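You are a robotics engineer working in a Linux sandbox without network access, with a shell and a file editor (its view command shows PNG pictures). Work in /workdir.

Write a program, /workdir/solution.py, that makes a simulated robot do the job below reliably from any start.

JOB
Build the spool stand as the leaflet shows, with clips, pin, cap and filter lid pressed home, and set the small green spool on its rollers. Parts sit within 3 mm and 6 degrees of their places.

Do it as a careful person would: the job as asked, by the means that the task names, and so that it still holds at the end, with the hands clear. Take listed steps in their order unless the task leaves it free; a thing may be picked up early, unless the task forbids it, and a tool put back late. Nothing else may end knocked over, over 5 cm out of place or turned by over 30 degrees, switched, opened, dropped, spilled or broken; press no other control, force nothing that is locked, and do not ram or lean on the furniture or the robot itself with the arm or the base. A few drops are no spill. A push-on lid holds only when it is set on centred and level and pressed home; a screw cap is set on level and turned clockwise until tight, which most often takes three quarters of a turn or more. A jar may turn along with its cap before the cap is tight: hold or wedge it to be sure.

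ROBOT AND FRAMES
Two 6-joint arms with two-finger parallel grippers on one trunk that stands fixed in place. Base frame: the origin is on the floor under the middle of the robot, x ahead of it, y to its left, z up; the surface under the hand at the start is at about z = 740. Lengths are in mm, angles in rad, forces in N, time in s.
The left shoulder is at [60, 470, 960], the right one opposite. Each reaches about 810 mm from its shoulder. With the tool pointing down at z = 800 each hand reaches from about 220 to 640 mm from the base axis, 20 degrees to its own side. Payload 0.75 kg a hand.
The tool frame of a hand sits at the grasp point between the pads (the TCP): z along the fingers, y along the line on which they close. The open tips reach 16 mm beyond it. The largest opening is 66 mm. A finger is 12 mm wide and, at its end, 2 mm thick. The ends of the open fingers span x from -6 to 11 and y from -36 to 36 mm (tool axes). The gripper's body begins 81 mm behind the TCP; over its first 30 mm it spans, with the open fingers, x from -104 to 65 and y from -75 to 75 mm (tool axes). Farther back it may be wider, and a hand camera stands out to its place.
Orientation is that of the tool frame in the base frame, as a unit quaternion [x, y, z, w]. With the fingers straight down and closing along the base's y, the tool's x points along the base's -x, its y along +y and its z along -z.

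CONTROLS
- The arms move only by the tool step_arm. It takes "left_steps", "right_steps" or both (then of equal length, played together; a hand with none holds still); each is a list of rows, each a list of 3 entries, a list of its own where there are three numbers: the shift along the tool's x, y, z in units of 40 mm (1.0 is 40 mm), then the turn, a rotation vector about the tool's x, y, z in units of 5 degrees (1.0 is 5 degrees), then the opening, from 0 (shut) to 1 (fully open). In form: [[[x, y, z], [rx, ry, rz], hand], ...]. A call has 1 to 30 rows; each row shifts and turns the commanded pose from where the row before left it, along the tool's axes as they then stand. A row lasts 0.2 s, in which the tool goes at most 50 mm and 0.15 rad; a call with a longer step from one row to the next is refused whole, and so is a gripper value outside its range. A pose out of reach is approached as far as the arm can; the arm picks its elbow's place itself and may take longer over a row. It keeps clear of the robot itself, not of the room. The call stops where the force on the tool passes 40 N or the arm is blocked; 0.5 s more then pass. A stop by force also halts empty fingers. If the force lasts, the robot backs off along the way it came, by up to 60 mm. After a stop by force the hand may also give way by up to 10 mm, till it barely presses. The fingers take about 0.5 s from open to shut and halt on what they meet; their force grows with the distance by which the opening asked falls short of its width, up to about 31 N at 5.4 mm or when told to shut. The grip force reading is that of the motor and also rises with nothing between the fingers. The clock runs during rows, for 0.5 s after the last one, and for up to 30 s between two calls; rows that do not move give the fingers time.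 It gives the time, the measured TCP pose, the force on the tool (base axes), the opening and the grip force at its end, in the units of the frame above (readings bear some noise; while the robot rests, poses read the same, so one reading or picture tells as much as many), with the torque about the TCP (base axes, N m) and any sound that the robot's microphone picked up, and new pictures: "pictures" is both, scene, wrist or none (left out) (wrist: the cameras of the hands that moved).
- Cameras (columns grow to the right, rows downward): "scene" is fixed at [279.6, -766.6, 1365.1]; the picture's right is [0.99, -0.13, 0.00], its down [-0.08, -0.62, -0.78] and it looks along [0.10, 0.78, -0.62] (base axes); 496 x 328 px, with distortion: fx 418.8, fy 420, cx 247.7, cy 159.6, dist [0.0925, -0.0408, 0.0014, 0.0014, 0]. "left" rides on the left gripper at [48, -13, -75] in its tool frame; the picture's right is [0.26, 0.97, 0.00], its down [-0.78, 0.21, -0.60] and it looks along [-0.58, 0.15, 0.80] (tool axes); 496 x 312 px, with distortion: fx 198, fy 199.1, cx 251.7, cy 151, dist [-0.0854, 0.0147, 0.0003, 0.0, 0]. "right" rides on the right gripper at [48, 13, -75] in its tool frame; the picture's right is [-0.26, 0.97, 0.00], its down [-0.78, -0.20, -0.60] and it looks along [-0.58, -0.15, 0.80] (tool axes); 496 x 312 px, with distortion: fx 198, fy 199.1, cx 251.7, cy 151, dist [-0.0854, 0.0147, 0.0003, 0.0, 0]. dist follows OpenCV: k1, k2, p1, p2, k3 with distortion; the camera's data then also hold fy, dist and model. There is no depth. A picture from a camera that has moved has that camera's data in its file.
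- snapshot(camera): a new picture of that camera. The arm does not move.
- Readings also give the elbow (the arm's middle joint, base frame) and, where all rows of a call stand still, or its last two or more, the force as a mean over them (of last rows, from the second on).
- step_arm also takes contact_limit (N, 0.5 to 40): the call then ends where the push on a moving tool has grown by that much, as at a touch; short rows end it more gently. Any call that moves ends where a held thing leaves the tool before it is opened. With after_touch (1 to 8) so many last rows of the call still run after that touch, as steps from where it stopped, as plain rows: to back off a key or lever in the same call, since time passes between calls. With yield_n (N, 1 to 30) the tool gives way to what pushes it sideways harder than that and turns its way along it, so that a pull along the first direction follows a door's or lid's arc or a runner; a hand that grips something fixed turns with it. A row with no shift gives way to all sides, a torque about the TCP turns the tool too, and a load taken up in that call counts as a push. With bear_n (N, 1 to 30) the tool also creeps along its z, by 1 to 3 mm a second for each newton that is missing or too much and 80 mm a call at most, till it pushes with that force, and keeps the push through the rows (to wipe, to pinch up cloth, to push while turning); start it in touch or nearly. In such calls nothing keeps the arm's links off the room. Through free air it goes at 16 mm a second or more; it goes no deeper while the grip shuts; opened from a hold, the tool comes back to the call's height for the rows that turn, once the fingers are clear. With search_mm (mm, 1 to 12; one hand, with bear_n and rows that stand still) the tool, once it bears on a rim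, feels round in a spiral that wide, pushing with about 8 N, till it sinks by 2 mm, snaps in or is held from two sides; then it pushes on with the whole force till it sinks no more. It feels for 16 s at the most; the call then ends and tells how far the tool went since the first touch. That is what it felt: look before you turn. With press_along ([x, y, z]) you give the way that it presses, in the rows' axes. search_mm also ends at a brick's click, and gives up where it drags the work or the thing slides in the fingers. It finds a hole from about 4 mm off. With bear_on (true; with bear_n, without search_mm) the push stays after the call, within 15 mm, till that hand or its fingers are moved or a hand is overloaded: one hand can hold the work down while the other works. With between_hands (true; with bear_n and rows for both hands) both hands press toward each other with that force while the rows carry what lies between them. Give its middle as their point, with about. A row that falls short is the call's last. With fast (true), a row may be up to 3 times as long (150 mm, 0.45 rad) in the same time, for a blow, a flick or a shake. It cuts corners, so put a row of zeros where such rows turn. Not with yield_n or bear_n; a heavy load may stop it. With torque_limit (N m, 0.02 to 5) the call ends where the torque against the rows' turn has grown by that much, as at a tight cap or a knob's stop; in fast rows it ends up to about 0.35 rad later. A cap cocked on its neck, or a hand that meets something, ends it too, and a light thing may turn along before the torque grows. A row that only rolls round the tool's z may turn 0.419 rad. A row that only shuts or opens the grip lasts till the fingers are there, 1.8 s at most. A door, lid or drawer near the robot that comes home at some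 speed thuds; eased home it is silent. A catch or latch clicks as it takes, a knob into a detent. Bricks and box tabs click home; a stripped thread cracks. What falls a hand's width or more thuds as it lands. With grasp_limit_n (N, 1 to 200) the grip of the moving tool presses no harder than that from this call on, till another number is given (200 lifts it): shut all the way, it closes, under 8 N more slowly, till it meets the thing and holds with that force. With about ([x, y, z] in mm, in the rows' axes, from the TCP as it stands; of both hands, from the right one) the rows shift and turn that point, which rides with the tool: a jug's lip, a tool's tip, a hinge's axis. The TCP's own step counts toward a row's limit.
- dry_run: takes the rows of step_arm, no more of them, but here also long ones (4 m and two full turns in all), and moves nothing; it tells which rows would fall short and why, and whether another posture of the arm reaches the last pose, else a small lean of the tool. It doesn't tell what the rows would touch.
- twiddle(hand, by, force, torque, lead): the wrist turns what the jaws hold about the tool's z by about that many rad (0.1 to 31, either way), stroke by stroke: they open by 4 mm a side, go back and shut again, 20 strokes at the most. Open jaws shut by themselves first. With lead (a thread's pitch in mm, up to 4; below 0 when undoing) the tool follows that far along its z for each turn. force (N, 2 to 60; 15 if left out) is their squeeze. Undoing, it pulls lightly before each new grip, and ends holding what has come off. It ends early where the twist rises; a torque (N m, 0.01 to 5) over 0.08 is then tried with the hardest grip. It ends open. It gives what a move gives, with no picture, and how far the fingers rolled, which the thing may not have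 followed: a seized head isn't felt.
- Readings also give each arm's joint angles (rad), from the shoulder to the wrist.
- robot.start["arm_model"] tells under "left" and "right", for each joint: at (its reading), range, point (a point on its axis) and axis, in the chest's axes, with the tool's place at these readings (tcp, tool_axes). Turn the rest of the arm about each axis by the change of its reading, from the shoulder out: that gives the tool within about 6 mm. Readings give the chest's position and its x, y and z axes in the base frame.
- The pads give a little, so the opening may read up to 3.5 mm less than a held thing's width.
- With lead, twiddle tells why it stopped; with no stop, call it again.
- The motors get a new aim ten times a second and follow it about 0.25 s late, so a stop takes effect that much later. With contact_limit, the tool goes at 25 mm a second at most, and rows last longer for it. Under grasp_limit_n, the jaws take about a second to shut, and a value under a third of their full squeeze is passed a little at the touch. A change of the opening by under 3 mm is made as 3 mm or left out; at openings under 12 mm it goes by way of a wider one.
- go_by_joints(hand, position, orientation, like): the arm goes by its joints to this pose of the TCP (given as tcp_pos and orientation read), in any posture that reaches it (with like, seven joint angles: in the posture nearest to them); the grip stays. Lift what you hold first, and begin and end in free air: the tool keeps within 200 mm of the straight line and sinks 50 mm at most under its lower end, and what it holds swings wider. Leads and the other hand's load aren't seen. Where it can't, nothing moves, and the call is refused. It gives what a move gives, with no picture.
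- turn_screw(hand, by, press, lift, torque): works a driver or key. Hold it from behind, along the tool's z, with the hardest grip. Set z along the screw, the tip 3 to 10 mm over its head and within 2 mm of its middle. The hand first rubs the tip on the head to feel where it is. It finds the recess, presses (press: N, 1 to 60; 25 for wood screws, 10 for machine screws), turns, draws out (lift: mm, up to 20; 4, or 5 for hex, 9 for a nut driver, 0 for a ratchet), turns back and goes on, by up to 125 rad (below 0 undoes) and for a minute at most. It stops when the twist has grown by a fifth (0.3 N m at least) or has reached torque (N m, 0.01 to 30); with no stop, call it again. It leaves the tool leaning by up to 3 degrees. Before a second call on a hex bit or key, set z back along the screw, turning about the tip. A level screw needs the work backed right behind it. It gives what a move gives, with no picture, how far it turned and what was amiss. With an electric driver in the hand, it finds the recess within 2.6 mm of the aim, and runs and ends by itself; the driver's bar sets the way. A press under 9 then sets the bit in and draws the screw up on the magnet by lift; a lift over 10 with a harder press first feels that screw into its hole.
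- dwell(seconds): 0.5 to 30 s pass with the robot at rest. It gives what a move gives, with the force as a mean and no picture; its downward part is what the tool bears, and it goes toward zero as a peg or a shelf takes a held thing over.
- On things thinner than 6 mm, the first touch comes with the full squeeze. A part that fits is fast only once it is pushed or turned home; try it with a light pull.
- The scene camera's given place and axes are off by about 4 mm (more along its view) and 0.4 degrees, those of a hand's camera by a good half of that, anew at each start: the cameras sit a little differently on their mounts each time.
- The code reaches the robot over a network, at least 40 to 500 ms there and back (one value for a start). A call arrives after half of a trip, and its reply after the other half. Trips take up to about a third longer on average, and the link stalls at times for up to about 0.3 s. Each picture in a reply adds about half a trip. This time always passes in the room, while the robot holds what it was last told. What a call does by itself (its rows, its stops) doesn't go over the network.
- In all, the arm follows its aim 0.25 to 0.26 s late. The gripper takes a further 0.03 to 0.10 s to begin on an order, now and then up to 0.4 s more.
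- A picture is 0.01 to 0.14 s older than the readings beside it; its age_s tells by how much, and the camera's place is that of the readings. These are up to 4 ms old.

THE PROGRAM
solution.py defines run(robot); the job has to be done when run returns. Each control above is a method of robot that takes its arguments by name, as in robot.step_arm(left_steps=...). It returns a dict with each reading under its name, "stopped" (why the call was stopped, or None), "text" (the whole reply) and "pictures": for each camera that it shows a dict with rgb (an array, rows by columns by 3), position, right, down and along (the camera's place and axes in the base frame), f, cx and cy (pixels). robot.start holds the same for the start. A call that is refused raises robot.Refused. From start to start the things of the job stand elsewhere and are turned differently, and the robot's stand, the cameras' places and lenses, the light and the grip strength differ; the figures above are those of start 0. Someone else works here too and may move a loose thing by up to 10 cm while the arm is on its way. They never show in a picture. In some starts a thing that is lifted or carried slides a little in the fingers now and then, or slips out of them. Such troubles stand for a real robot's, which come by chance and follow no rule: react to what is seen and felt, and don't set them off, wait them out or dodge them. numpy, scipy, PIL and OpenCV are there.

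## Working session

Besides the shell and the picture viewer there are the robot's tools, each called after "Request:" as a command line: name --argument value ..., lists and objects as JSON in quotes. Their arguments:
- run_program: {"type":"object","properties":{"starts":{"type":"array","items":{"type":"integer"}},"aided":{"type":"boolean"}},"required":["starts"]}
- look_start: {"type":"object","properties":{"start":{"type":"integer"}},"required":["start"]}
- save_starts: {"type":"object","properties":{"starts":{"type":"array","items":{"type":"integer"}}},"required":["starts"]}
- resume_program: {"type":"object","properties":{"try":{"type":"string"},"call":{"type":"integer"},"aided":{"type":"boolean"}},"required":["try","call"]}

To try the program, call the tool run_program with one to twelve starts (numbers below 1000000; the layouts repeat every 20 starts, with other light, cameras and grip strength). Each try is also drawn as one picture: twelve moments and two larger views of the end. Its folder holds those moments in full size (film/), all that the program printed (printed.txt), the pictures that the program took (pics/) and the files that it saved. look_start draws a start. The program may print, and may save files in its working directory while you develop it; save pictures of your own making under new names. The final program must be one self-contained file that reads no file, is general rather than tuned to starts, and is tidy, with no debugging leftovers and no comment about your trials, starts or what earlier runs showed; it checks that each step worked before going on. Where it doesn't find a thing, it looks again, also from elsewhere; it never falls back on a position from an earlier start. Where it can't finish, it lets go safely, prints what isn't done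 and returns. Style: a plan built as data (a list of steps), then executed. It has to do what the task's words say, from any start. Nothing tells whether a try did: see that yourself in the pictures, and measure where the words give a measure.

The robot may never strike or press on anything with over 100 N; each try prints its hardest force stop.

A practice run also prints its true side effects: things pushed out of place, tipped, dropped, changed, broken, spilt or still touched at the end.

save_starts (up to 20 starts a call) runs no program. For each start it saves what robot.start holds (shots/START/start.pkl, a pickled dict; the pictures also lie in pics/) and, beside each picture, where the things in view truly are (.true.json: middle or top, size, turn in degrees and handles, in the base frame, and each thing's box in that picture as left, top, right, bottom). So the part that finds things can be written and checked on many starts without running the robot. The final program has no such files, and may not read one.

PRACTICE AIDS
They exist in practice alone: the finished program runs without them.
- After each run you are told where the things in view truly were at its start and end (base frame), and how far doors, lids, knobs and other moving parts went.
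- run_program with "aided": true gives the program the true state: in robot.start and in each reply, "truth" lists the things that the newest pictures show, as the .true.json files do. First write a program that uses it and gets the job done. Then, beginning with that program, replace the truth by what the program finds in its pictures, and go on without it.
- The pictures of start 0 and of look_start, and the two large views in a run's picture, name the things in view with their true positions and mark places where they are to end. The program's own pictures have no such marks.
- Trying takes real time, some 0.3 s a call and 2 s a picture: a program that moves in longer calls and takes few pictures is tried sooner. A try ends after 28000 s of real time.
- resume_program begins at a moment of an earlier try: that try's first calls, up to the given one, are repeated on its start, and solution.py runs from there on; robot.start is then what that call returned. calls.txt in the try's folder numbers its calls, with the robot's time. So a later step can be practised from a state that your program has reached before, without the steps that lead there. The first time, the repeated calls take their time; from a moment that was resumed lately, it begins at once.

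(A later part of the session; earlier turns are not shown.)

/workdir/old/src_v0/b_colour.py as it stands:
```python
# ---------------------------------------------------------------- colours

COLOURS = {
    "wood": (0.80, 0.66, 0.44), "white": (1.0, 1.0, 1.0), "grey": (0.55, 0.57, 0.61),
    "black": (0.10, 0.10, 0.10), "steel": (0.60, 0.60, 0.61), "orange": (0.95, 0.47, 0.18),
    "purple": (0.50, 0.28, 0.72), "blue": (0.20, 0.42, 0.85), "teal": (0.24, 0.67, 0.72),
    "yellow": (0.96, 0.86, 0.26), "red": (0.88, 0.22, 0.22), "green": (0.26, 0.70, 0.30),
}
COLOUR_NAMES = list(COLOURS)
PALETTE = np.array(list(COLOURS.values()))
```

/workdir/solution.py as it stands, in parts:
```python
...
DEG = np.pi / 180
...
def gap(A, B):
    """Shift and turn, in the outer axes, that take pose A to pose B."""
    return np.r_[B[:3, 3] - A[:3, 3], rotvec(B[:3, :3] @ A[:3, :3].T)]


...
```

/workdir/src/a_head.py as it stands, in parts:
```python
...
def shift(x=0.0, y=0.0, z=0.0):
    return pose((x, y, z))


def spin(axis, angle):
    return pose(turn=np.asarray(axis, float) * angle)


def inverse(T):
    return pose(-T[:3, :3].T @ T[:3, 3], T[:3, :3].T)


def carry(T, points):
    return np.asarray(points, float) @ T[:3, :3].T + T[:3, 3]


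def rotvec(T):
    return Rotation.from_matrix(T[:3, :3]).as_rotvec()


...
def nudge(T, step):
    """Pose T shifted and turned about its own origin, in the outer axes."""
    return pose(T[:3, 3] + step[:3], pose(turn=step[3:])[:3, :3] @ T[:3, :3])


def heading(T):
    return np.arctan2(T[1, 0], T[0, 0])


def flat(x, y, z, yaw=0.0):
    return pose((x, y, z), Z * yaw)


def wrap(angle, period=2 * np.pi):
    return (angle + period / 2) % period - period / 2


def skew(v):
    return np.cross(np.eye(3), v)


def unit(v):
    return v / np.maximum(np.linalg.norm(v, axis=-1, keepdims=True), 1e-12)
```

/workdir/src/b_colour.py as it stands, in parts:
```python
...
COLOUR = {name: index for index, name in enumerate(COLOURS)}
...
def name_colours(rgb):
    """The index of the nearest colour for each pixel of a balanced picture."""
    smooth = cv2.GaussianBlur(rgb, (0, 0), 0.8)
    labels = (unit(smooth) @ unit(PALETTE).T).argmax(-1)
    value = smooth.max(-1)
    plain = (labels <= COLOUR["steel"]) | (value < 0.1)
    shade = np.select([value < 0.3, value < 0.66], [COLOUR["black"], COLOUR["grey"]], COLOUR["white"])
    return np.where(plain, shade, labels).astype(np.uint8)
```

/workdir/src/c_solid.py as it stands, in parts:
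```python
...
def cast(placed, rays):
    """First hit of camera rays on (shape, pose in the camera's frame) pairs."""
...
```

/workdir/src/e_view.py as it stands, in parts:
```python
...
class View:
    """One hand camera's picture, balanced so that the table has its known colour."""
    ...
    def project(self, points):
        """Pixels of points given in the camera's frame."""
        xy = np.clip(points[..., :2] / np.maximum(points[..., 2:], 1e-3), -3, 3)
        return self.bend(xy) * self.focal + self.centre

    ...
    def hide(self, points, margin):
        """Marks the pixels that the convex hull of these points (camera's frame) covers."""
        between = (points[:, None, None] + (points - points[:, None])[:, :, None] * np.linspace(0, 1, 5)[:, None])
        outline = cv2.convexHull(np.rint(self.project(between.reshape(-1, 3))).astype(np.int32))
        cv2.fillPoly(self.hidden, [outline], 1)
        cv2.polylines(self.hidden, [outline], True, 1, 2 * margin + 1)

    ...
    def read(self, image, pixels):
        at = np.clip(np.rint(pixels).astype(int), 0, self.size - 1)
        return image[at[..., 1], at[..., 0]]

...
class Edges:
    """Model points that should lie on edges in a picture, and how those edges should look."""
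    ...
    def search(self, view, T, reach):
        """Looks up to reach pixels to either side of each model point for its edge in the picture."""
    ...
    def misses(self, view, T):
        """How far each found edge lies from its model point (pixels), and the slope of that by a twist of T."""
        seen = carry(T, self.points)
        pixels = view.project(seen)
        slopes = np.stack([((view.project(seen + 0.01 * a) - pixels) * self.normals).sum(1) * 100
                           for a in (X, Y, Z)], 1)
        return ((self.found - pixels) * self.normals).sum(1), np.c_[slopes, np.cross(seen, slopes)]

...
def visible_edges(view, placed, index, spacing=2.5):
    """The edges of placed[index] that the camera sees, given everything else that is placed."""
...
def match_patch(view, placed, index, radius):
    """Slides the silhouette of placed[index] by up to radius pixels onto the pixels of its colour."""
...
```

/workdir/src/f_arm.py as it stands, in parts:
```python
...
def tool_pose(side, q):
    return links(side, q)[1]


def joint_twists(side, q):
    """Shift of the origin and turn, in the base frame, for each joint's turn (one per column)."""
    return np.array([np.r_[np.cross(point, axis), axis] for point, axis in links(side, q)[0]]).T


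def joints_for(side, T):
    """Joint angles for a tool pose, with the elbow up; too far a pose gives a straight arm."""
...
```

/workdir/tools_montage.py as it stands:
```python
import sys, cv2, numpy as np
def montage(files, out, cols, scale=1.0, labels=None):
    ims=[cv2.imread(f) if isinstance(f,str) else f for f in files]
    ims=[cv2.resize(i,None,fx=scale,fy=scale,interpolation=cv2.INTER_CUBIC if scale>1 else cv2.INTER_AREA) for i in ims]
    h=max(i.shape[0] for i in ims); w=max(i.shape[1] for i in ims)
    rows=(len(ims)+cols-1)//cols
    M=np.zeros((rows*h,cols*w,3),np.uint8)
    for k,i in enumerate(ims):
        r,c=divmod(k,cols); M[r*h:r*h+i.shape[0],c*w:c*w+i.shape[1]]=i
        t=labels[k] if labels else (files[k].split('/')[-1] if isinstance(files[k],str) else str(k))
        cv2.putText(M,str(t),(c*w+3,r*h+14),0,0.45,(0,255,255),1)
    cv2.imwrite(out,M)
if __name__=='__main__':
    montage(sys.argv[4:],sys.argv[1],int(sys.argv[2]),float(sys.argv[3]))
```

View /workdir/tmp/a.png

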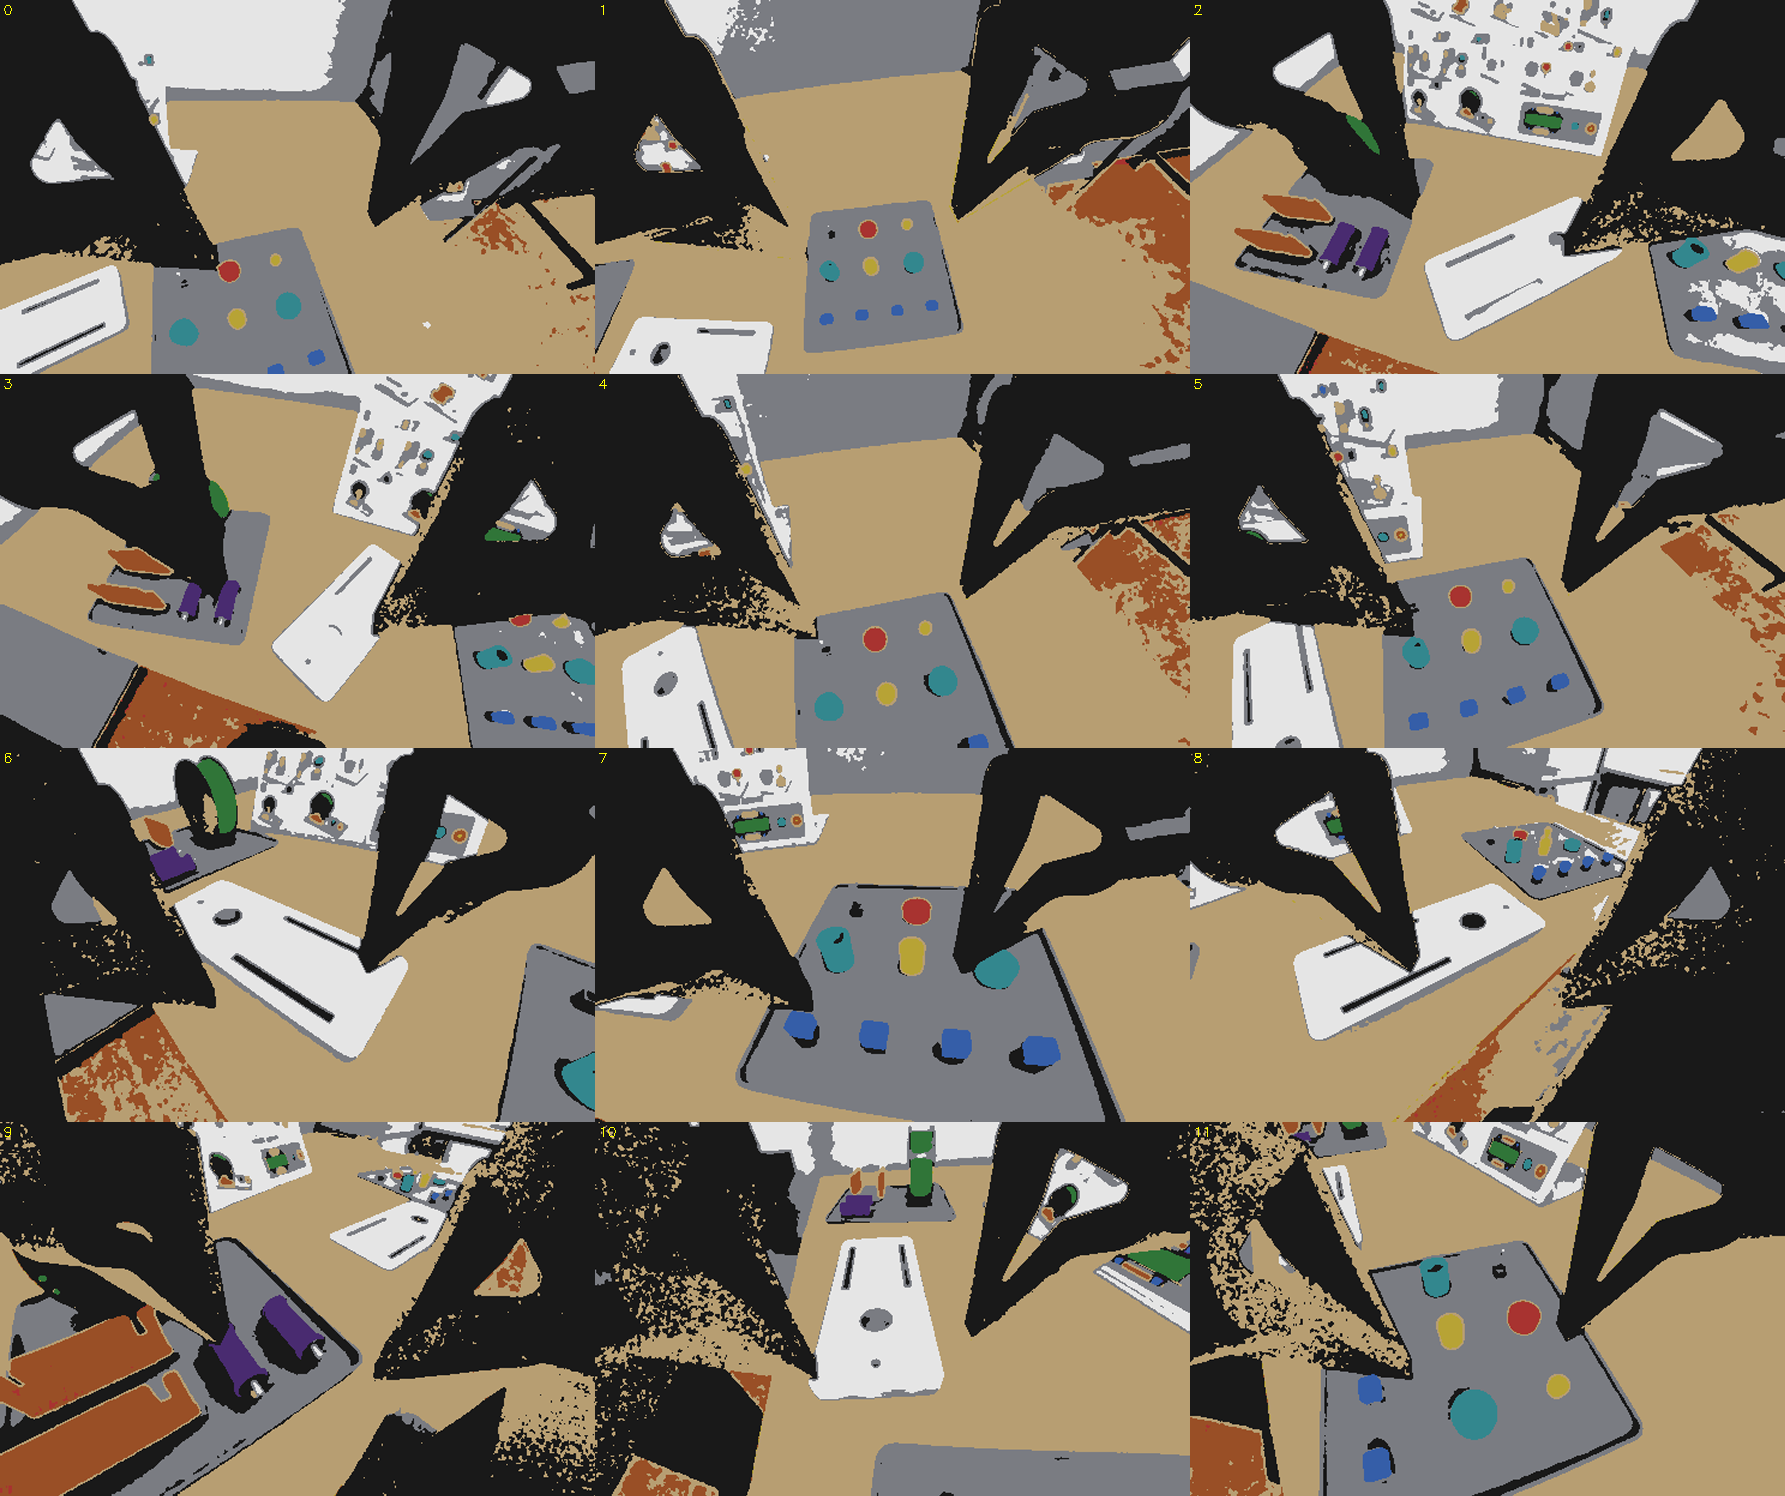

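```bash
cd /workdir && python - <<'E'
s=open('src/b_colour.py').read()
s=s.replace('''    plain = (labels <= COLOUR["steel"]) | (value < 0.1)
    shade = np.select([value < 0.3, value < 0.66], [COLOUR["black"], COLOUR["grey"]], COLOUR["white"])
''','''    plain = (labels <= COLOUR["steel"]) | (value < np.where(labels == COLOUR["wood"], 0.42, 0.1))
    around = cv2.medianBlur(np.uint8(np.minimum(value, 0.55) * 255), 45) / 255
    dark = value < np.maximum(0.25, 0.75 * around)
    shade = np.select([dark, value < 0.66], [COLOUR["black"], COLOUR["grey"]], COLOUR["white"])
''')
open('src/b_colour.py','w').write(s)
E
cat > src/g_belief.py <<'E'
# ---------------------------------------------------------------- estimates


def spread(shift_mm, turn_degrees):
    """Standard deviations of a pose."""
    return np.r_[np.broadcast_to(shift_mm, 3), np.broadcast_to(turn_degrees, 3) * DEG]


class Belief:
    """One joint Gaussian over the errors of all estimates, six numbers each."""

    def __init__(self):
        self.members, self.cov = [], np.zeros((0, 0))

    def slot(self, member):
        start = 6 * self.members.index(member)
        return slice(start, start + 6)

    def reset(self, member, sigma):
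        """Forgets what was known of a member, or takes it in."""
        if member not in self.members:
            self.members.append(member)
            self.cov = np.pad(self.cov, (0, 6))
        self.fade(member, 0.0)
        self.doubt(member, sigma)

    def fade(self, member, kept):
        self.cov[self.slot(member)] *= kept
        self.cov[:, self.slot(member)] *= kept

    def doubt(self, member, sigma):
        self.cov[self.slot(member), self.slot(member)] += np.diag(np.square(sigma))

    def drop(self, member):
        kept = np.delete(np.arange(len(self.cov)), self.slot(member))
        self.cov = self.cov[np.ix_(kept, kept)]
        self.members.remove(member)

    def correct(self, step):
        for member, part in zip(self.members, step.reshape(-1, 6)):
            member.correct(part)

    def save(self):
        return list(self.members), self.cov.copy(), [member.value for member in self.members]

    def restore(self, saved):
        self.members, self.cov = list(saved[0]), saved[1].copy()
        for member, value in zip(self.members, saved[2]):
            member.value = value

    def twists(self, thing):
        """The twist of a body or hand in the base frame by each of the estimated numbers."""
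        twists = np.zeros((6, len(self.cov)))
        while thing is not None:
            for member, part in thing.twists():
                if member in self.members:
                    twists[:, self.slot(member)] += part
            thing = thing.carrier
        return twists

    def slopes(self, camera, body):
        """The twist of a body in a camera's frame by each of the estimated numbers."""
        return adjoint(inverse(camera.pose)) @ (self.twists(body) - self.twists(camera))


def adjoint(T):
    """Takes twists (shift of the origin, turn) out of the frame that T places."""
    return np.block([[T[:3, :3], skew(T[:3, 3]) @ T[:3, :3]], [np.zeros((3, 3)), T[:3, :3]]])


@dataclass(eq=False)
class Angles:
    """What has to be added to an arm's joint readings."""
    value: np.ndarray

    def correct(self, step):
        self.value = self.value + step


@dataclass(eq=False)
class Body:
    """A thing with its pose in the frame of what carries it: a hand, another body, or None for the room."""
    kind: object
    value: np.ndarray
    carrier: object = None

    @property
    def pose(self):
        return self.value if self.carrier is None else self.carrier.pose @ self.value

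    @property
    def position(self):
        return self.pose[:3, 3]

    @property
    def shape(self):
        return SHAPES[self.kind]

    def correct(self, step):
        self.value = nudge(self.value, step)

    def twists(self):
        return [(self, adjoint(self.pose @ pose(turn=self.value[:3, :3].T)))]


E
cat > src/h_hand.py <<'E'
# ---------------------------------------------------------------- hands

FULL_OPENING = 66.0
OFFSET_SIGMA = np.array([0.8, 0.8, 0.8, 2.5, 2.5, 3.0]) * DEG
SLACK_SIGMA = np.array([0.6, 0.8, 0.8, 2.5, 2.5, 2.5]) * 1e-3
DRAG = np.array([[0, -12, 7, 0, -6, 0], [5.5, 13, 4, 0, 0, 0]]).T * 1e-3
DRAG_NOISE = np.array([1.0, 2.0, 3.0, 3.0, 4.0, 3.0]) * 1e-3


class Hand:
    """One arm: its readings, its estimated true pose, and moves that allow for the joints' friction."""
    carrier = None

    def __init__(self, robot, side, belief):
        self.robot, self.side, self.belief = robot, side, belief
        self.offsets, self.slack = Angles(np.zeros(6)), Angles(np.zeros(6))
        belief.reset(self.offsets, OFFSET_SIGMA)
        belief.reset(self.slack, SLACK_SIGMA)
        self.joints, self.mount, self.cast_colour = None, None, None
        self.take(robot.start)
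        self.command, self.grip = self.reading, FULL_OPENING
        self.drag, self.drag_cov = DRAG.copy(), np.tile(np.diag([4e-3, 1e-3]) ** 2, (6, 1, 1))
        self.mount = inverse(self.reading) @ self.view.reported
        self.cast_colour = self.view.cast_colour
        self.camera = Body(None, self.mount, self)
        belief.reset(self.camera, spread(3.0, 0.35))
        self.fingers = [Body((name, side), np.eye(4), self) for name in ("tip", "blade") for side in (1, -1)]

    @property
    def pose(self):
        return tool_pose(self.side, self.joints + self.offsets.value + self.slack.value)

    @property
    def position(self):
        return self.pose[:3, 3]

    def twists(self):
        twists = joint_twists(self.side, self.joints + self.offsets.value)
        return [(self.offsets, twists), (self.slack, twists)]

    def take(self, reply):
        """Takes in the readings and the picture of a reply."""
        self.reply, self.view = reply, None
        self.opening, self.squeeze = reply[self.side + "_opening"], reply[self.side + "_finger_force"]
        self.force = np.array(reply.get(self.side + "_mean force", reply[self.side + "_contact_force"]))
        turn = Rotation.from_quat(reply[self.side + "_orientation"]).as_matrix()
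        if self.side in (reply.get("pictures") or {}):
            self.view = View(reply["pictures"][self.side], self.cast_colour)
            if self.mount is not None:
                turn = (self.view.reported @ inverse(self.mount))[:3, :3]
        self.reading = pose(reply[self.side + "_tcp_pos"], turn)
        before, self.joints = self.joints, joints_for(self.side, self.reading)
        if before is not None:
            kept = np.exp(-np.linalg.norm(self.joints - before) / 0.25)
            self.slack.value = self.slack.value * kept
            self.belief.fade(self.slack, kept)
            self.belief.doubt(self.slack, SLACK_SIGMA * np.sqrt(1 - kept ** 2))
        return reply

    def aim(self, goal):
        """The joint readings at which the tool truly has this pose."""
        return joints_for(self.side, goal) - self.offsets.value - self.slack.value

    def send(self, commands, look=False, **options):
        """Plays commanded poses as rows, one pose each."""
        for first in range(0, len(commands), 30):
            rows, played = [], [self.command] + commands[first:first + 30]
            for last, command in zip(played, played[1:]):
                step = inverse(last) @ command
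                rows.append([list(step[:3, 3] / 40), list(rotvec(step) / DEG / 5), self.grip / FULL_OPENING])
            pictures = {"pictures": "wrist"} if look and first + 30 >= len(commands) else {}
            reply = self.take(self.robot.step_arm(**{self.side + "_steps": rows}, **pictures, **options))
            self.command = played[-1]
            if reply["stopped"] or "out of reach" in reply["text"]:
                self.command = min((nudge(a, gap(a, b) * t) for a, b in zip(played, played[1:])
                                    for t in np.linspace(0, 1, 21)),
                                   key=lambda T: np.linalg.norm(T[:3, 3] - self.reading[:3, 3]))
                self.drag_cov[:, 0, 0] += 5e-3 ** 2
                return False
        return True

    def path(self, start, goal, speed):
        """Poses on the straight way to a goal, rolling the way round that the wrist allows."""
        a, b = joints_for(self.side, start), joints_for(self.side, goal)
        roll = (b[0] - a[0]) - (b[5] - a[5]) - (b[3] * np.cos(b[4]) - a[3] * np.cos(a[4]))
        roll += wrap(heading(goal) - heading(start) - roll)
        step = gap(start, pose(goal[:3, 3], (spin(Z, -roll) @ goal)[:3, :3]))
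        count = int(max(np.linalg.norm(step[:3]), 300 * np.hypot(roll, np.linalg.norm(step[3:]))) / (0.2 * speed)) + 1
        return [nudge(nudge(start, step * t), np.r_[0, 0, 0, 0, 0, roll * t]) for t in np.arange(1, count + 1) / count]

    def go(self, *goals, speed=150.0, look=False, **options):
        """Moves through true tool poses, leading each joint by as much as its friction holds it back."""
        start, joints, commands, way = self.pose, self.joints, [], np.zeros(6)
        for goal in goals:
            for T in self.path(start, goal, speed):
                aim = self.aim(T)
                way, joints = np.clip(0.5 * way + (aim - joints) / 1e-3, -1, 1), aim
                commands += self.bridge(commands[-1] if commands else self.command,
                                        tool_pose(self.side, aim + self.drag[:, 0] + way * self.drag[:, 1]))
            start = goal
        before = self.joints
        arrived = self.send(commands + commands[-1:], look, **options)
        if arrived:
            self.learn_drag(way, np.abs(self.joints - before).max())
        return arrived

    @staticmethod
    def bridge(last, command):
        """The command, in as many rows as its distance from the last one asks for."""
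        step = gap(last, command)
        count = int(max(np.linalg.norm(step[:3]) / 48, np.linalg.norm(step[3:]) / 0.145)) + 1
        return [nudge(last, step * (k + 1) / count) for k in range(count)]

    def learn_drag(self, way, travel):
        """Updates each joint's sag and friction from how far it came to rest behind its command."""
        behind = joints_for(self.side, self.command) - self.joints
        for drag, cov, lag, sign, noise in zip(self.drag, self.drag_cov, behind, way, DRAG_NOISE):
            cov += np.diag([(0.015 * travel) ** 2 + (0.6 * noise) ** 2, (0.001 * travel) ** 2])
            slope = np.array([1.0, sign])
            gain = cov @ slope / (slope @ cov @ slope + noise ** 2)
            drag += gain * (lag - slope @ drag)
            cov -= np.outer(gain, slope @ cov)

    def settle(self, goal, within, tries=4, look=False):
        """Goes to a pose and corrects until the readings put the tool near enough to it."""
        for _ in range(tries):
            self.go(goal, speed=80.0)
            if (np.abs(gap(self.pose, goal)[:3]) < within).all():
                break
        if look:
            self.snapshot()

    def snapshot(self):
        self.send([self.command], look=True)

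    def set_grip(self, opening, look=False, **options):
        self.grip = float(np.clip(opening, 0, FULL_OPENING))
        self.send([self.command] * 3, look, **options)


E
cat > src/i_sight.py <<'E'
# ---------------------------------------------------------------- seeing

RESTING = spread((25, 25, 0.3), (0.2, 0.2, 10))
WORK_ZONE = np.array([[230, -620], [680, 680]])


class Sight:
    """Finds things in the hands' pictures, and refines their poses together with the arms' calibration."""

    def __init__(self, belief):
        self.belief = belief

    @property
    def bodies(self):
        return [member for member in self.belief.members if isinstance(member, Body) and member.kind]

    def of_kind(self, kind):
        return [body for body in self.bodies if body.kind == kind]

    def placed(self, hand, first):
        """All shapes in the camera's frame, that of the given body first."""
        to_camera = inverse(hand.camera.pose)
        others = [body for body in self.bodies + hand.fingers if body is not first]
        return [(body.shape, to_camera @ body.pose) for body in [first] + others]

    @staticmethod
    def mask_fingers(hand, parts=(FINGER_ROOT,)):
        hand.view.hidden[:] = 0
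        for finger in hand.fingers:
            side = finger.kind[1]
            finger.value = shift(y=side * hand.opening / 2)
            for points in parts:
                hand.view.hide(carry(inverse(hand.camera.value) @ finger.value, points * (1, side, 1)), 3)

    def mask_whole_fingers(self, hand):
        self.mask_fingers(hand, (FINGER_ROOT, np.vstack([FINGER_TIP, FINGER_WAIST])))

    def solve(self, hand, sightings, rounds, scale):
        """Gauss-Newton steps on what the picture shows; returns the information about all estimates."""
        for _ in range(rounds):
            matrix, pull = self.prior.copy(), -self.prior @ self.moved
            for body, edges in sightings:
                miss, slopes = edges.misses(hand.view, inverse(hand.camera.pose) @ body.pose)
                weight = edges.strength / (1 + (miss / scale) ** 2) / max(0.6, scale) ** 2
                slopes = np.c_[slopes, edges.outward]
                H, g = slopes.T @ (slopes * weight[:, None]), slopes.T @ (weight * miss)
                bloom = H[:6, 6] / (H[6, 6] + 0.35 ** -2)
                A = self.belief.slopes(hand.camera, body)
                matrix += A.T @ (H[:6, :6] - np.outer(bloom, H[6, :6])) @ A
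                pull += A.T @ (g[:6] - bloom * g[6])
            step = np.linalg.solve(matrix, pull)
            self.belief.correct(step)
            self.moved += step
        return matrix

    def fit(self, hand, patches, reaches=(6, 3.5, 2, 2)):
        """Pulls bodies onto their patches and then onto their edges; returns how well each agrees."""
        view = hand.view
        self.prior, self.moved = np.linalg.inv(self.belief.cov), np.zeros(len(self.belief.cov))
        sightings = [(body, Edges(np.tile(patch.point, (2, 1)), np.eye(2), np.zeros(2), strength=np.full(2, 8.0),
                                  found=np.tile(patch.pixel, (2, 1)))) for body, patch in patches.items()]
        matrix = self.solve(hand, sightings, 3, 6.0)
        for reach in reaches:
            sightings = []
            for body in patches:
                placed = self.placed(hand, body)
                edges = visible_edges(view, placed, 0)
                if len(edges.points) >= 6:
                    edges.search(view, placed[0][1], reach)
                    sightings.append((body, edges))
            matrix = self.solve(hand, sightings, 3, 0.2 * reach)
        self.belief.cov = np.linalg.inv(matrix)
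        self.belief.cov = (self.belief.cov + self.belief.cov.T) / 2
        self.sightings = sightings
        agreement = {body: edges.agreement(view, inverse(hand.camera.pose) @ body.pose) for body, edges in sightings}
        return {body: agreement.get(body, 0.0) for body in patches}

    def blur(self, hand, body):
        """How uncertain the place of a body in the picture is, in pixels."""
        middle = carry(inverse(hand.camera.pose) @ body.pose, body.shape.middle)
        slopes = np.c_[np.eye(3), -skew(middle)] @ self.belief.slopes(hand.camera, body)
        across = (np.eye(3) - np.outer(unit(middle), unit(middle))) @ slopes
        return np.sqrt(np.trace(across @ self.belief.cov @ across.T)) * hand.view.focal[0] / max(middle[2], 30)

    def calibrate_camera(self, hand):
        """Places the camera on the hand by the tips of the empty fingers; tells whether they showed clearly."""
        self.mask_fingers(hand)
        saved, tips = self.belief.save(), hand.fingers[:2]
        agreement = self.fit(hand, {tip: match_patch(hand.view, self.placed(hand, tip), 0, 16) for tip in tips})
        if min(agreement.values()) < 0.7:
            self.belief.restore(saved)
        return min(agreement.values()) >= 0.7

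    def track(self, hand, bodies, least=0.45):
        """Refines the bodies that the newest picture shows about where they were thought to be; returns those."""
        self.mask_fingers(hand)
        patches = {}
        for body in bodies:
            blur = self.blur(hand, body)
            patch = match_patch(hand.view, self.placed(hand, body), 0, min(3 * blur + 8, 60))
            if patch.overlap > (0.25 if body.kind == "holder" else 0.45) and patch.area > 25:
                patches[body] = patch
                if np.linalg.norm(patch.shift) > 3 * blur + 3 + 0.03 * np.sqrt(patch.area) and body.carrier is None:
                    self.belief.doubt(body, RESTING * (1, 1, 0, 0, 0, 1))
        saved = self.belief.save()
        while patches:
            agreement = self.fit(hand, patches)
            worst = min(agreement, key=agreement.get)
            if agreement[worst] >= least:
                break
            self.belief.restore(saved)
            del patches[worst]
        return list(patches)

    def discover(self, hand, kinds, height=None):
        """Takes in the things of these kinds, all of one colour, that show in the picture and are not known yet."""
        self.mask_whole_fingers(hand)
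        view, found = hand.view, []
        mask = np.uint8((view.labels == COLOUR[SHAPES[kinds[0]].colour]) & (view.hidden == 0))
        count, blobs, stats, centres = cv2.connectedComponentsWithStats(
            cv2.morphologyEx(mask, cv2.MORPH_OPEN, np.ones((3, 3))))
        for blob in 1 + np.argsort(-stats[1:, 4])[:25]:
            rays = view.rays(np.argwhere(blobs == blob)[::1 + stats[blob, 4] // 100, ::-1])
            to_camera = inverse(hand.camera.pose)
            if np.mean(cast([(body.shape, to_camera @ body.pose) for body in self.bodies], rays)[2] >= 0) > 0.3:
                continue
            guesses = [guess for kind in kinds for guess in self.guesses(hand, kind, centres[blob], stats[blob, 4])]
            best, saved = None, self.belief.save()
            for body, patch in sorted(guesses, key=lambda guess: -guess[1].overlap)[:3]:
                self.belief.reset(body, RESTING)
                worth = self.fit(hand, {body: patch}, (9, 6, 3.5, 2))[body]
                patch = match_patch(view, self.placed(hand, body), 0, 1)
                worth *= patch.overlap * (patch.share > 0.5)
                if worth > (0.2 if body.kind == "holder" else 0.35) and (best is None or worth > best[0]):
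                    best = worth, body, self.belief.save()
                self.belief.restore(saved)
            if best:
                self.belief.restore(best[2])
                found.append(best[1])
                best[1].worth = best[0]
        return found

    def guesses(self, hand, kind, pixel, area):
        """Poses in which a thing of this kind, standing as it should, could make a blob of colour."""
        shape, view, camera = SHAPES[kind], hand.view, hand.camera.pose
        height = REST_HEIGHT.get(kind, TRAY_Z)
        ray = camera[:3, :3] @ view.rays(pixel)
        distance = (height + shape.solids[0].at[2, 3] - camera[2, 3]) / min(ray[2], -1e-3)
        x, y, _ = camera[:3, 3] + ray * distance
        size = area * (distance / view.focal[0]) ** 2 / shape.radius ** 2
        if not (0.05 < size < 8 and (WORK_ZONE[0] < (x, y)).all() and ((x, y) < WORK_ZONE[1]).all()):
            return
        for yaw in range(0, SYMMETRY.get(kind, 1), 15 if shape.radius > 30 else 30):
            body = Body(kind, flat(x, y, height, yaw * DEG))
            patch = match_patch(view, self.placed(hand, body), 0, 4 + 0.5 * shape.radius * view.focal[0] / distance)
            if patch.overlap > 0.25:
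                yield body, patch


E
cat > dev_vis.py <<'E'
import glob,pickle,sys,time,json
for f in sorted(glob.glob('/workdir/src/[a-y]*.py')): exec(compile(open(f).read(),f,'exec'))
from tools_montage import montage
np.set_printoptions(suppress=True,precision=2,linewidth=170)
NAMES={'spool stand base':'base','side cheek':'cheek','spool roller':'roller','filter pot':'pot','filter wad':'wad','guide pulley':'pulley','small green spool':'spool','axle clip':'clip','filter lid':'lid','pulley pin':'holder','pin cap':'cap'}
def start_truth(i):
    T={}
    for c in ['scene','left','right']:
        for t in json.load(open(f'/workdir/shots/{i%20}/pics/000_{c}.true.json'))['things']:
            if t['name'] in NAMES: T[(t['name'],tuple(t['centre']))]=(NAMES[t['name']],flat(*t['centre'][:2],REST_HEIGHT.get(NAMES[t['name']],744),t['yaw']*DEG))
    return list(T.values())
def error_of(b,truth):
    c=[T for k,T in truth if k==b.kind]
    if not c: return np.full(4,np.nan)
    T=min(c,key=lambda T:np.linalg.norm(T[:3,3]-b.position))
    return np.r_[b.position-T[:3,3],wrap(heading(b.pose)-heading(T),SYMMETRY.get(b.kind,1e-3)*DEG)/DEG]
exec(open('/workdir/dev_draw.py').read())
E
cat > dev_draw.py <<'E'
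def draw(hand,sightings,scale=2,hidden=True):
    v=hand.view;im=(np.clip(v.light,0,1)**(1/2.4)*255).astype(np.uint8)[...,::-1].copy()
    im=cv2.resize(im,None,fx=scale,fy=scale,interpolation=cv2.INTER_CUBIC)
    if hidden:
        c,_=cv2.findContours(v.hidden,cv2.RETR_LIST,cv2.CHAIN_APPROX_SIMPLE);cv2.polylines(im,[k*scale for k in c],True,(120,120,0),1)
    for b,e in sightings:
        T=inverse(hand.camera.pose)@b.pose;px=v.project(carry(T,e.points))
        good=(np.abs(e.misses(v,T)[0])<1)&(e.strength>0.1) if e.strength is not None else np.ones(len(px),bool)
        for p,g in zip(px,good): cv2.circle(im,tuple(int(a) for a in np.rint(((p+0.5)*scale-0.5)*8)),6,(0,255,0) if g else (0,0,255),-1,cv2.LINE_AA,3)
    return im[::-1,::-1].copy()
E
cat > tmp/t.py <<'E'
exec(open('dev_vis.py').read())
class R: pass
ims=[]
for st in (114,212,317):
  L=pickle.load(open(f'runs/008_start{st}/log.pkl','rb'));truth=start_truth(st)
  bel=Belief();S=Sight(bel)
  for side in ('right','left'):
    Lg=[l['r'] for l in L if l['tag']=='cal' and l['side']==side];r=R();r.start=Lg[0];h=Hand(r,side,bel)
    for i in list(range(6))+list(range(18,23)):
        h.take(Lg[i]);t=time.time();msg=''
        if i<2:
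            msg+=' cam %s %s'%(S.calibrate_camera(h),gap(h.mount,h.camera.value)[:3])
            if i==0: ims.append(draw(h,S.sightings,1))
        seen=S.track(h,S.bodies);sg=list(S.sightings) if seen else []
        new=[]
        if not S.of_kind('base'): new+=S.discover(h,['base'])
        if i>=18:
            for ks in ((['clip'],['pot','lid'],['wad','cap'],['pulley'],['holder']) if side=='right' else (['cheek'],['roller'],['spool'])): new+=S.discover(h,ks)
        print(st,side,i,'%.1fs'%(time.time()-t),msg,'seen',len(seen),'off',h.offsets.value/DEG,'new',[(b.kind,round(b.worth,2)) for b in new])
        if i in (4,22): ims.append(draw(h,sg,1))
  for b in S.bodies: print('   ',b.kind,error_of(b,truth))
montage(ims,'tmp/a.png',3,1.2)
E
python tmp/t.py
```

```text
114 right 0 0.8s  cam True [ 4.89  0.17 -2.92] seen 0 off [ 0.04  0.09 -0.03 -0.33 -2.3   0.13] new [('base', np.float64(0.98))]
114 right 1 0.3s  cam True [ 4.88  0.19 -2.95] seen 1 off [ 0.1   0.14 -0.12 -0.7  -1.67  2.5 ] new []
114 right 2 0.1s  seen 1 off [-0.04  0.34 -0.46 -0.89 -1.52  2.84] new []
114 right 3 0.1s  seen 1 off [ 0.16  0.74 -1.2  -0.91 -1.06  2.6 ] new []
114 right 4 0.1s  seen 1 off [ 0.1   0.37 -0.64 -0.8  -1.17  2.97] new []
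114 right 5 0.1s  seen 1 off [ 0.15 -0.18  0.24 -0.94 -1.31  4.12] new []
114 right 18 3.9s  seen 1 off [ 0.28 -0.14  0.15 -0.99 -1.34  4.2 ] new [('clip', np.float64(0.94)), ('clip', np.float64(0.82)), ('lid', np.float64(0.82)), ('pot', np.float64(0.77)), ('wad', np.float64(0.84)), ('cap', np.float64(0.79)), ('pulley', np.float64(0.85)), ('holder', np.float64(0.22)), ('holder', np.float64(0.21)), ('holder', np.float64(0.25)), ('holder', np.float64(0.59)), ('holder', np.float64(0.27)), ('holder', np.float64(0.21)), ('holder', np.float64(0.45)), ('holder', np.float64(0.25)), ('holder', np.float64(0.22)), ('holder', np.float64(0.58)), ('holder', np.float64(0.45)), ('holder', np.float64(0.37)), ('holder', np.float64(0.23)), ('holder', np.float64(0.21))]
114 right 19 3.5s  seen 13 off [ 0.29 -0.06  0.03 -1.03 -1.44  4.13] new [('clip', np.float64(0.87)), ('clip', np.float64(0.74)), ('holder', np.float64(0.25)), ('holder', np.float64(0.24)), ('holder', np.float64(0.47)), ('holder', np.float64(0.49)), ('holder', np.float64(0.4)), ('holder', np.float64(0.6)), ('holder', np.float64(0.21)), ('holder', np.float64(0.27))]
114 right 20 5.2s  seen 14 off [ 0.32 -0.19  0.17 -1.03 -1.39  4.27] new [('holder', np.float64(0.23)), ('holder', np.float64(0.22)), ('holder', np.float64(0.47)), ('holder', np.float64(0.31)), ('holder', np.float64(0.38)), ('holder', np.float64(0.47)), ('holder', np.float64(0.24)), ('holder', np.float64(0.62))]
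114 right 21 5.8s  seen 20 off [ 0.33 -0.14  0.11 -1.05 -1.38  4.27] new [('holder', np.float64(0.21)), ('holder', np.float64(0.4)), ('holder', np.float64(0.29)), ('holder', np.float64(0.45))]
114 right 22 7.6s  seen 22 off [ 0.33 -0.17  0.13 -1.04 -1.37  4.28] new [('holder', np.float64(0.35)), ('holder', np.float64(0.36))]
114 left 0 3.9s  cam True [-0.39  0.35  0.49] seen 7 off [ 1.08 -0.17 -0.16 -2.42  0.11  1.3 ] new []
114 left 1 1.5s  cam True [-0.39  0.41  0.49] seen 4 off [ 1.   -0.29  0.08 -2.39 -0.08  1.15] new []
114 left 2 5.2s  seen 5 off [ 0.81 -0.5   0.43 -2.4  -0.15  0.79] new []
114 left 3 0.5s  seen 1 off [ 0.83 -0.51  0.44 -2.3  -0.14  0.73] new []
114 left 4 1.1s  seen 3 off [ 0.9  -0.38  0.16 -2.15  0.08  0.77] new []
114 left 5 0.6s  seen 1 off [ 0.9  -0.41  0.2  -2.16  0.06  0.76] new []
114 left 18 3.7s  seen 3 off [ 0.81 -0.56  0.48 -2.22 -0.02  0.61] new [('cheek', np.float64(0.59)), ('cheek', np.float64(0.77)), ('roller', np.float64(0.58)), ('roller', np.float64(0.54))]
114 left 19 3.1s  seen 9 off [ 0.81 -0.62  0.58 -2.24 -0.06  0.62] new []
114 left 20 2.7s  seen 7 off [ 0.83 -0.59  0.52 -2.21 -0.07  0.65] new []
114 left 21 2.3s  seen 8 off [ 0.84 -0.61  0.55 -2.22 -0.1   0.66] new []
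114 left 22 2.8s  seen 12 off [ 0.86 -0.58  0.5  -2.24 -0.05  0.73] new []
    base [-0.5   1.48  0.31  0.89]
    clip [ 2.52 -0.26  0.13  0.01]
    clip [ 1.84 -0.16  0.1   0.56]
    lid [ 3.02  0.94 -0.25  0.  ]
    pot [ 1.78  1.3   0.2  -0.  ]
    wad [ 2.57  0.76 -0.61  0.  ]
    cap [ 2.36  1.12  0.02 -0.  ]
    pulley [ 2.64  1.02  0.29 -0.  ]
    holder [   4.39 -203.63   -0.     11.57]
    holder [-184.34 -127.4    -0.02  -39.15]
    holder [-156.25  581.76    0.02  -35.15]
    holder [ 1.72  0.76 -0.18 11.08]
    holder [ -0.48 434.11  -0.01  26.52]
    holder [-140.6  -158.41   -0.     29.28]
    holder [ -63.85 -165.44    0.03  -32.52]
    holder [-236.76 -131.43    0.    -29.06]
    holder [ -74.42 -136.95   -0.    -22.48]
    holder [-144.   -176.1     0.    -36.01]
    holder [-141.   -118.38    0.1     1.01]
    holder [-101.61  658.3    -0.09  -32.73]
    holder [-100.41  425.86   -0.04   12.43]
    holder [ 1.87  1.01  0.03 -7.23]
    clip [ 2.19  0.03 -0.12  0.17]
    clip [ 1.3   0.47 -0.01  0.99]
    holder [ -35.53 -197.31   -0.     -1.66]
    holder [-149.97   36.84    0.     28.05]
    holder [-139.27 -174.77   -0.07  -35.82]
    holder [-148.75   -3.75   -0.01    0.62]
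    holder [ 46.94 442.97  -0.09 -39.65]
    holder [-144.83  -58.95   -0.03    0.18]
    holder [40.22 32.69 -0.03 -3.53]
    holder [174.18 699.72  -0.01  -1.23]
    holder [-141.41 -209.38   -0.    -34.  ]
    holder [ 67.07 -58.6    0.    -1.92]
    holder [-141.73 -107.38    0.02   -0.75]
    holder [-184.46   32.49   -0.     24.42]
    holder [-145.96  -52.77   -0.03   37.79]
    holder [-70.67 -82.    -0.   -35.97]
    holder [ -92.29 -438.48   -0.     -3.17]
    holder [  0.78 -57.88   0.05 -34.71]
    holder [-182.8  -127.13   -0.     24.22]
    holder [-240.81  -66.24    0.     -3.3 ]
    holder [-101.93  471.95   -0.08   23.25]
    holder [  10.41 -138.47    0.04   30.16]
    holder [-121.22 -207.21   -0.01   -8.25]
    holder [-72.31 -57.42  -0.    -3.72]
    cheek [-3.5   1.1   0.26  0.76]
    cheek [-3.3   1.28  0.38  0.68]
    roller [-2.51  1.25  0.12  0.77]
    roller [-1.79  1.27 -0.07  0.71]
212 right 0 1.3s  cam True [3.38 3.78 1.73] seen 0 off [-0.04  0.68  0.42  1.17  1.04 -0.48] new [('base', np.float64(0.81))]
212 right 1 0.3s  cam True [3.44 3.72 1.68] seen 1 off [-0.08  1.64 -1.44  1.4   3.29 -6.35] new []
212 right 2 0.1s  seen 1 off [ 0.02  1.69 -1.46  1.23  3.31 -6.05] new []
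212 right 3 0.1s  seen 0 off [ 0.02  1.69 -1.46  1.23  3.31 -6.05] new []
212 right 4 0.1s  seen 1 off [ 0.02  1.7  -1.51  1.24  3.33 -6.06] new []
212 right 5 0.1s  seen 0 off [ 0.02  1.7  -1.51  1.24  3.33 -6.06] new []
212 right 18 2.9s  seen 0 off [-0.22  1.74 -1.59  1.11  3.22 -6.04] new [('clip', np.float64(0.78)), ('clip', np.float64(0.83)), ('clip', np.float64(0.71)), ('pot', np.float64(0.64)), ('lid', np.float64(0.82)), ('wad', np.float64(0.5)), ('cap', np.float64(0.5)), ('pulley', np.float64(0.64)), ('holder', np.float64(0.38)), ('holder', np.float64(0.38)), ('holder', np.float64(0.46)), ('holder', np.float64(0.22)), ('holder', np.float64(0.51)), ('holder', np.float64(0.43)), ('holder', np.float64(0.52))]
212 right 19 3.8s  seen 11 off [-0.37  2.24 -2.56  1.23  3.46 -5.28] new [('clip', np.float64(0.7)), ('holder', np.float64(0.3)), ('holder', np.float64(0.21)), ('holder', np.float64(0.27)), ('holder', np.float64(0.62)), ('holder', np.float64(0.32))]
212 right 20 4.9s  seen 8 off [-0.34  1.86 -1.78  0.81  2.8  -5.15] new [('holder', np.float64(0.67)), ('holder', np.float64(0.22)), ('holder', np.float64(0.41)), ('holder', np.float64(0.23)), ('holder', np.float64(0.35)), ('holder', np.float64(0.39)), ('holder', np.float64(0.29))]
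212 right 21 6.1s  seen 13 off [-0.01  1.78 -1.65  0.86  2.59 -4.74] new [('holder', np.float64(0.24)), ('holder', np.float64(0.24)), ('holder', np.float64(0.27)), ('holder', np.float64(0.36)), ('holder', np.float64(0.21)), ('holder', np.float64(0.22))]
212 right 22 8.1s  seen 16 off [ 0.06  1.86 -1.78  0.64  2.35 -4.3 ] new [('holder', np.float64(0.27)), ('holder', np.float64(0.2)), ('holder', np.float64(0.48)), ('holder', np.float64(0.27)), ('holder', np.float64(0.38)), ('holder', np.float64(0.25))]
212 left 0 12.1s  cam True [ 4.04  1.57 -2.98] seen 5 off [-0.14 -0.54  0.73 -0.66 -1.67 -0.16] new []
212 left 1 7.1s  cam True [ 4.03  1.6  -2.63] seen 3 off [-0.2  -0.86  1.34 -1.   -2.11  0.04] new []
212 left 2 1.0s  seen 4 off [-0.35 -0.71  1.07 -0.82 -1.81 -0.47] new []
212 left 3 7.9s  seen 8 off [-0.23 -0.91  1.61 -0.96 -2.2  -0.23] new []
212 left 4 1.2s  seen 6 off [-0.22 -0.84  1.55 -0.87 -2.21 -0.3 ] new []
212 left 5 7.2s  seen 6 off [-0.15 -0.73  1.37 -0.9  -2.1  -0.14] new []
212 left 18 6.7s  seen 7 off [-0.1  -0.75  1.43 -1.02 -2.12 -0.02] new [('cheek', np.float64(0.56)), ('cheek', np.float64(0.65)), ('roller', np.float64(0.7)), ('roller', np.float64(0.56))]
212 left 19 1.7s  seen 9 off [-0.13 -0.74  1.4  -0.97 -2.11 -0.1 ] new []
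212 left 20 1.9s  seen 10 off [-0.11 -0.66  1.23 -1.01 -2.03 -0.1 ] new []
212 left 21 13.6s  seen 10 off [-0.11 -0.67  1.23 -1.07 -2.01 -0.08] new []
212 left 22 1.4s  seen 9 off [-0.12 -0.67  1.22 -1.06 -1.94 -0.12] new []
    base [-3.01  0.54 -0.43 -0.07]
    clip [-3.85 -0.37 -0.06  5.26]
    clip [-8.34 -3.58  0.07  5.39]
    clip [-3.85 -5.34  0.22  4.53]
    pot [-15.37   2.26   0.94   0.  ]
    lid [-4.72  0.97  0.16 -0.  ]
    wad [-10.23   1.48  -0.33   0.  ]
    cap [-7.68 11.76 -0.33 -0.  ]
    pulley [-10.97   7.     0.05   0.  ]
    holder [-170.38  -13.97   -0.01   40.92]
    holder [-180.5   -55.98   -0.11   13.7 ]
    holder [-105.15  -29.54    0.    -43.06]
    holder [ -13.09 -186.57    0.     43.69]
    holder [-191.6  -110.42   -0.04   17.46]
    holder [-36.61 -47.81  -0.08 -26.12]
    holder [-125.9  -108.27    0.01  -18.74]
    clip [-3.63  0.13 -0.09  0.45]
    holder [-214.29  -42.41   -0.      5.12]
    holder [-212.58 -158.07    0.    -27.07]
    holder [ -7.04 -72.45   0.   -15.22]
    holder [-147.85   44.32    0.01    8.86]
    holder [ -47.9  -127.75   -0.    -44.54]
    holder [-3.09 -1.61  0.05  4.09]
    holder [ 25.1  -29.15   0.01  -9.67]
    holder [-182.5   -66.11    0.02    4.13]
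    holder [144.04 686.66  -0.02  44.94]
    holder [169.95 211.93   0.01  43.63]
    holder [155.79 302.58  -0.01  20.41]
    holder [-63.63 459.02   0.   -24.72]
    holder [-101.64  616.92   -0.02   39.25]
    holder [-94.42  82.26   0.02  44.13]
    holder [-193.52  520.08   -0.    -44.18]
    holder [159.94 488.4   -0.01  16.56]
    holder [38.53 37.91 -0.08 -9.32]
    holder [-109.32  -48.52   -0.    -10.31]
    holder [-149.7  -175.78    0.      4.48]
    holder [ 29.15  23.82  -0.   -19.9 ]
    holder [-193.23 -125.48   -0.     16.78]
    holder [-124.04 -134.28   -0.     20.66]
    holder [-217.92  758.      0.01  -14.42]
    holder [-163.78  654.26   -0.    -14.99]
    cheek [-1.72  0.56  0.32  0.06]
    cheek [-1.92  0.68 -0.06 -0.2 ]
    roller [-1.38  0.99 -0.07  0.01]
    roller [-1.59  0.55 -0.15 -0.12]
317 right 0 0.6s  cam True [0.71 0.36 2.25] seen 0 off [-0.16  0.32  0.11  1.98 -1.19 -0.55] new [('base', np.float64(0.54))]
317 right 1 0.2s  cam True [0.68 0.36 2.23] seen 0 off [-0.16  0.33  0.11  2.01 -1.22 -0.56] new []
317 right 2 0.1s  seen 1 off [-0.13  0.01  0.37  1.41 -0.16  1.56] new []
317 right 3 0.1s  seen 1 off [-0.36 -1.14  2.63  1.18 -0.86 -0.32] new []
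317 right 4 0.1s  seen 1 off [-0.31 -1.07  2.53  1.16 -0.86 -0.38] new []
317 right 5 0.1s  seen 1 off [ 0.42 -1.71  3.79  1.18 -1.3  -1.31] new []
317 right 18 2.7s  seen 0 off [ 0.67 -1.64  3.64  1.11 -1.29 -1.29] new [('clip', np.float64(0.79)), ('clip', np.float64(0.87)), ('clip', np.float64(0.75)), ('clip', np.float64(0.72)), ('lid', np.float64(0.87)), ('wad', np.float64(0.62)), ('cap', np.float64(0.68)), ('pulley', np.float64(0.73)), ('holder', np.float64(0.24)), ('holder', np.float64(0.34)), ('holder', np.float64(0.46)), ('holder', np.float64(0.45)), ('holder', np.float64(0.56)), ('holder', np.float64(0.46)), ('holder', np.float64(0.44)), ('holder', np.float64(0.4)), ('holder', np.float64(0.39)), ('holder', np.float64(0.35))]
317 right 19 3.6s  seen 11 off [ 1.09 -1.47  3.19  1.5  -1.01 -0.81] new [('pot', np.float64(0.77)), ('holder', np.float64(0.2)), ('holder', np.float64(0.33)), ('holder', np.float64(0.5)), ('holder', np.float64(0.45)), ('holder', np.float64(0.34)), ('holder', np.float64(0.33)), ('holder', np.float64(0.28))]
317 right 20 3.9s  seen 19 off [ 1.4  -1.24  2.74  1.41 -0.78 -0.36] new [('holder', np.float64(0.33)), ('holder', np.float64(0.36)), ('holder', np.float64(0.2))]
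317 right 21 8.7s  seen 19 off [ 1.6  -1.18  2.59  1.42 -0.69 -0.3 ] new [('holder', np.float64(0.34)), ('holder', np.float64(0.23))]
317 right 22 5.8s  seen 18 off [ 1.61 -1.18  2.52  1.41 -0.66 -0.18] new [('holder', np.float64(0.21)), ('holder', np.float64(0.23)), ('holder', np.float64(0.35)), ('holder', np.float64(0.48)), ('holder', np.float64(0.21))]
317 left 0 2.8s  cam True [ 1.23 -1.41 -0.48] seen 2 off [-3.54 -0.17  0.16  0.23 -0.88 -4.57] new []
317 left 1 0.6s  cam True [ 1.2  -1.77 -0.36] seen 1 off [-3.19  0.13 -0.27  0.4  -0.75 -3.86] new []
317 left 2 3.9s  seen 6 off [-2.93  0.62 -1.18  0.42 -0.5  -2.98] new []
317 left 3 2.2s  seen 4 off [-2.87  0.7  -1.33  0.42 -0.37 -2.91] new []
317 left 4 1.1s  seen 3 off [-2.43  1.19 -2.31  0.1   0.24 -1.71] new []
317 left 5 2.6s  seen 4 off [-2.11  1.58 -3.02 -0.14  0.74 -0.75] new []
317 left 18 2.4s  seen 1 off [-2.12  1.24 -2.38 -0.18  0.44 -0.66] new [('cheek', np.float64(0.5)), ('cheek', np.float64(0.63)), ('roller', np.float64(0.58)), ('roller', np.float64(0.51))]
317 left 19 2.0s  seen 6 off [-2.08  1.   -1.84 -0.2   0.04 -0.41] new []
317 left 20 1.7s  seen 7 off [-2.01  0.97 -1.84 -0.18  0.05 -0.08] new []
317 left 21 1.9s  seen 7 off [-1.99  0.95 -1.78 -0.12 -0.03 -0.02] new []
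317 left 22 1.6s  seen 7 off [-1.96  0.89 -1.66 -0.12 -0.16  0.13] new []
    base [ -9.99 -12.59   0.62  -0.7 ]
    clip [-11.82  -6.92  -0.15  -0.52]
    clip [-12.75  -6.63  -0.1   -0.02]
    clip [-12.76  -5.69  -0.12  -1.03]
    clip [-13.04  -4.33  -0.06   0.44]
    lid [-13.78  -5.34   0.11  -0.  ]
    wad [-13.68  -6.19  -0.64   0.  ]
    cap [-15.31  -4.83   0.1   -0.  ]
    pulley [-15.02  -7.17  -0.03   0.  ]
    holder [-217.66  -39.53    0.01    1.5 ]
    holder [-174.67  -31.32    0.01  -16.18]
    holder [-195.73 -122.35    0.01   -6.39]
    holder [-172.77  -22.94   -0.      1.81]
    holder [-14.71  -7.93  -0.1    1.74]
    holder [-159.36   31.78   -0.16   20.05]
    holder [-117.15 -109.14    0.     37.62]
    holder [-105.97  -45.24   -0.      1.35]
    holder [-13.53  -8.27  -0.   -14.74]
    holder [ -47.73 -140.05    0.02   41.11]
    pot [-13.59  -7.31  -0.1    0.  ]
    holder [ -44.62 -197.3    -0.     -0.56]
    holder [-128.9  -140.57    0.    -18.54]
    holder [-181.44  -75.52    0.     -0.09]
    holder [ 42.5  486.57   0.01 -12.92]
    holder [167.12 129.68   0.05  34.4 ]
    holder [193.21 129.06  -0.06   7.88]
    holder [ 35.95 570.98   0.   -16.79]
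    holder [-192.62 -113.72    0.     32.76]
    holder [-189.25 -131.93   -0.03   14.79]
    holder [-46.63  47.86  -0.02   3.68]
    holder [-110.28  450.25    0.03    0.51]
    holder [-122.84  650.2    -0.01  -19.46]
    holder [-219.93  -59.9    -0.     -9.19]
    holder [-202.4  -168.26    0.     43.89]
    holder [-182.01  -58.57    0.     42.46]
    holder [-35.32 -59.02   0.   -18.41]
    holder [  -8.3  -169.06    0.     41.12]
    cheek [ -2.6  -10.41   0.33  -0.09]
    cheek [ -1.21 -10.31   0.34  -1.14]
    roller [-2.79 -9.78 -0.1  -0.38]
    roller [ -3.83 -10.43  -0.39  -0.53]
```

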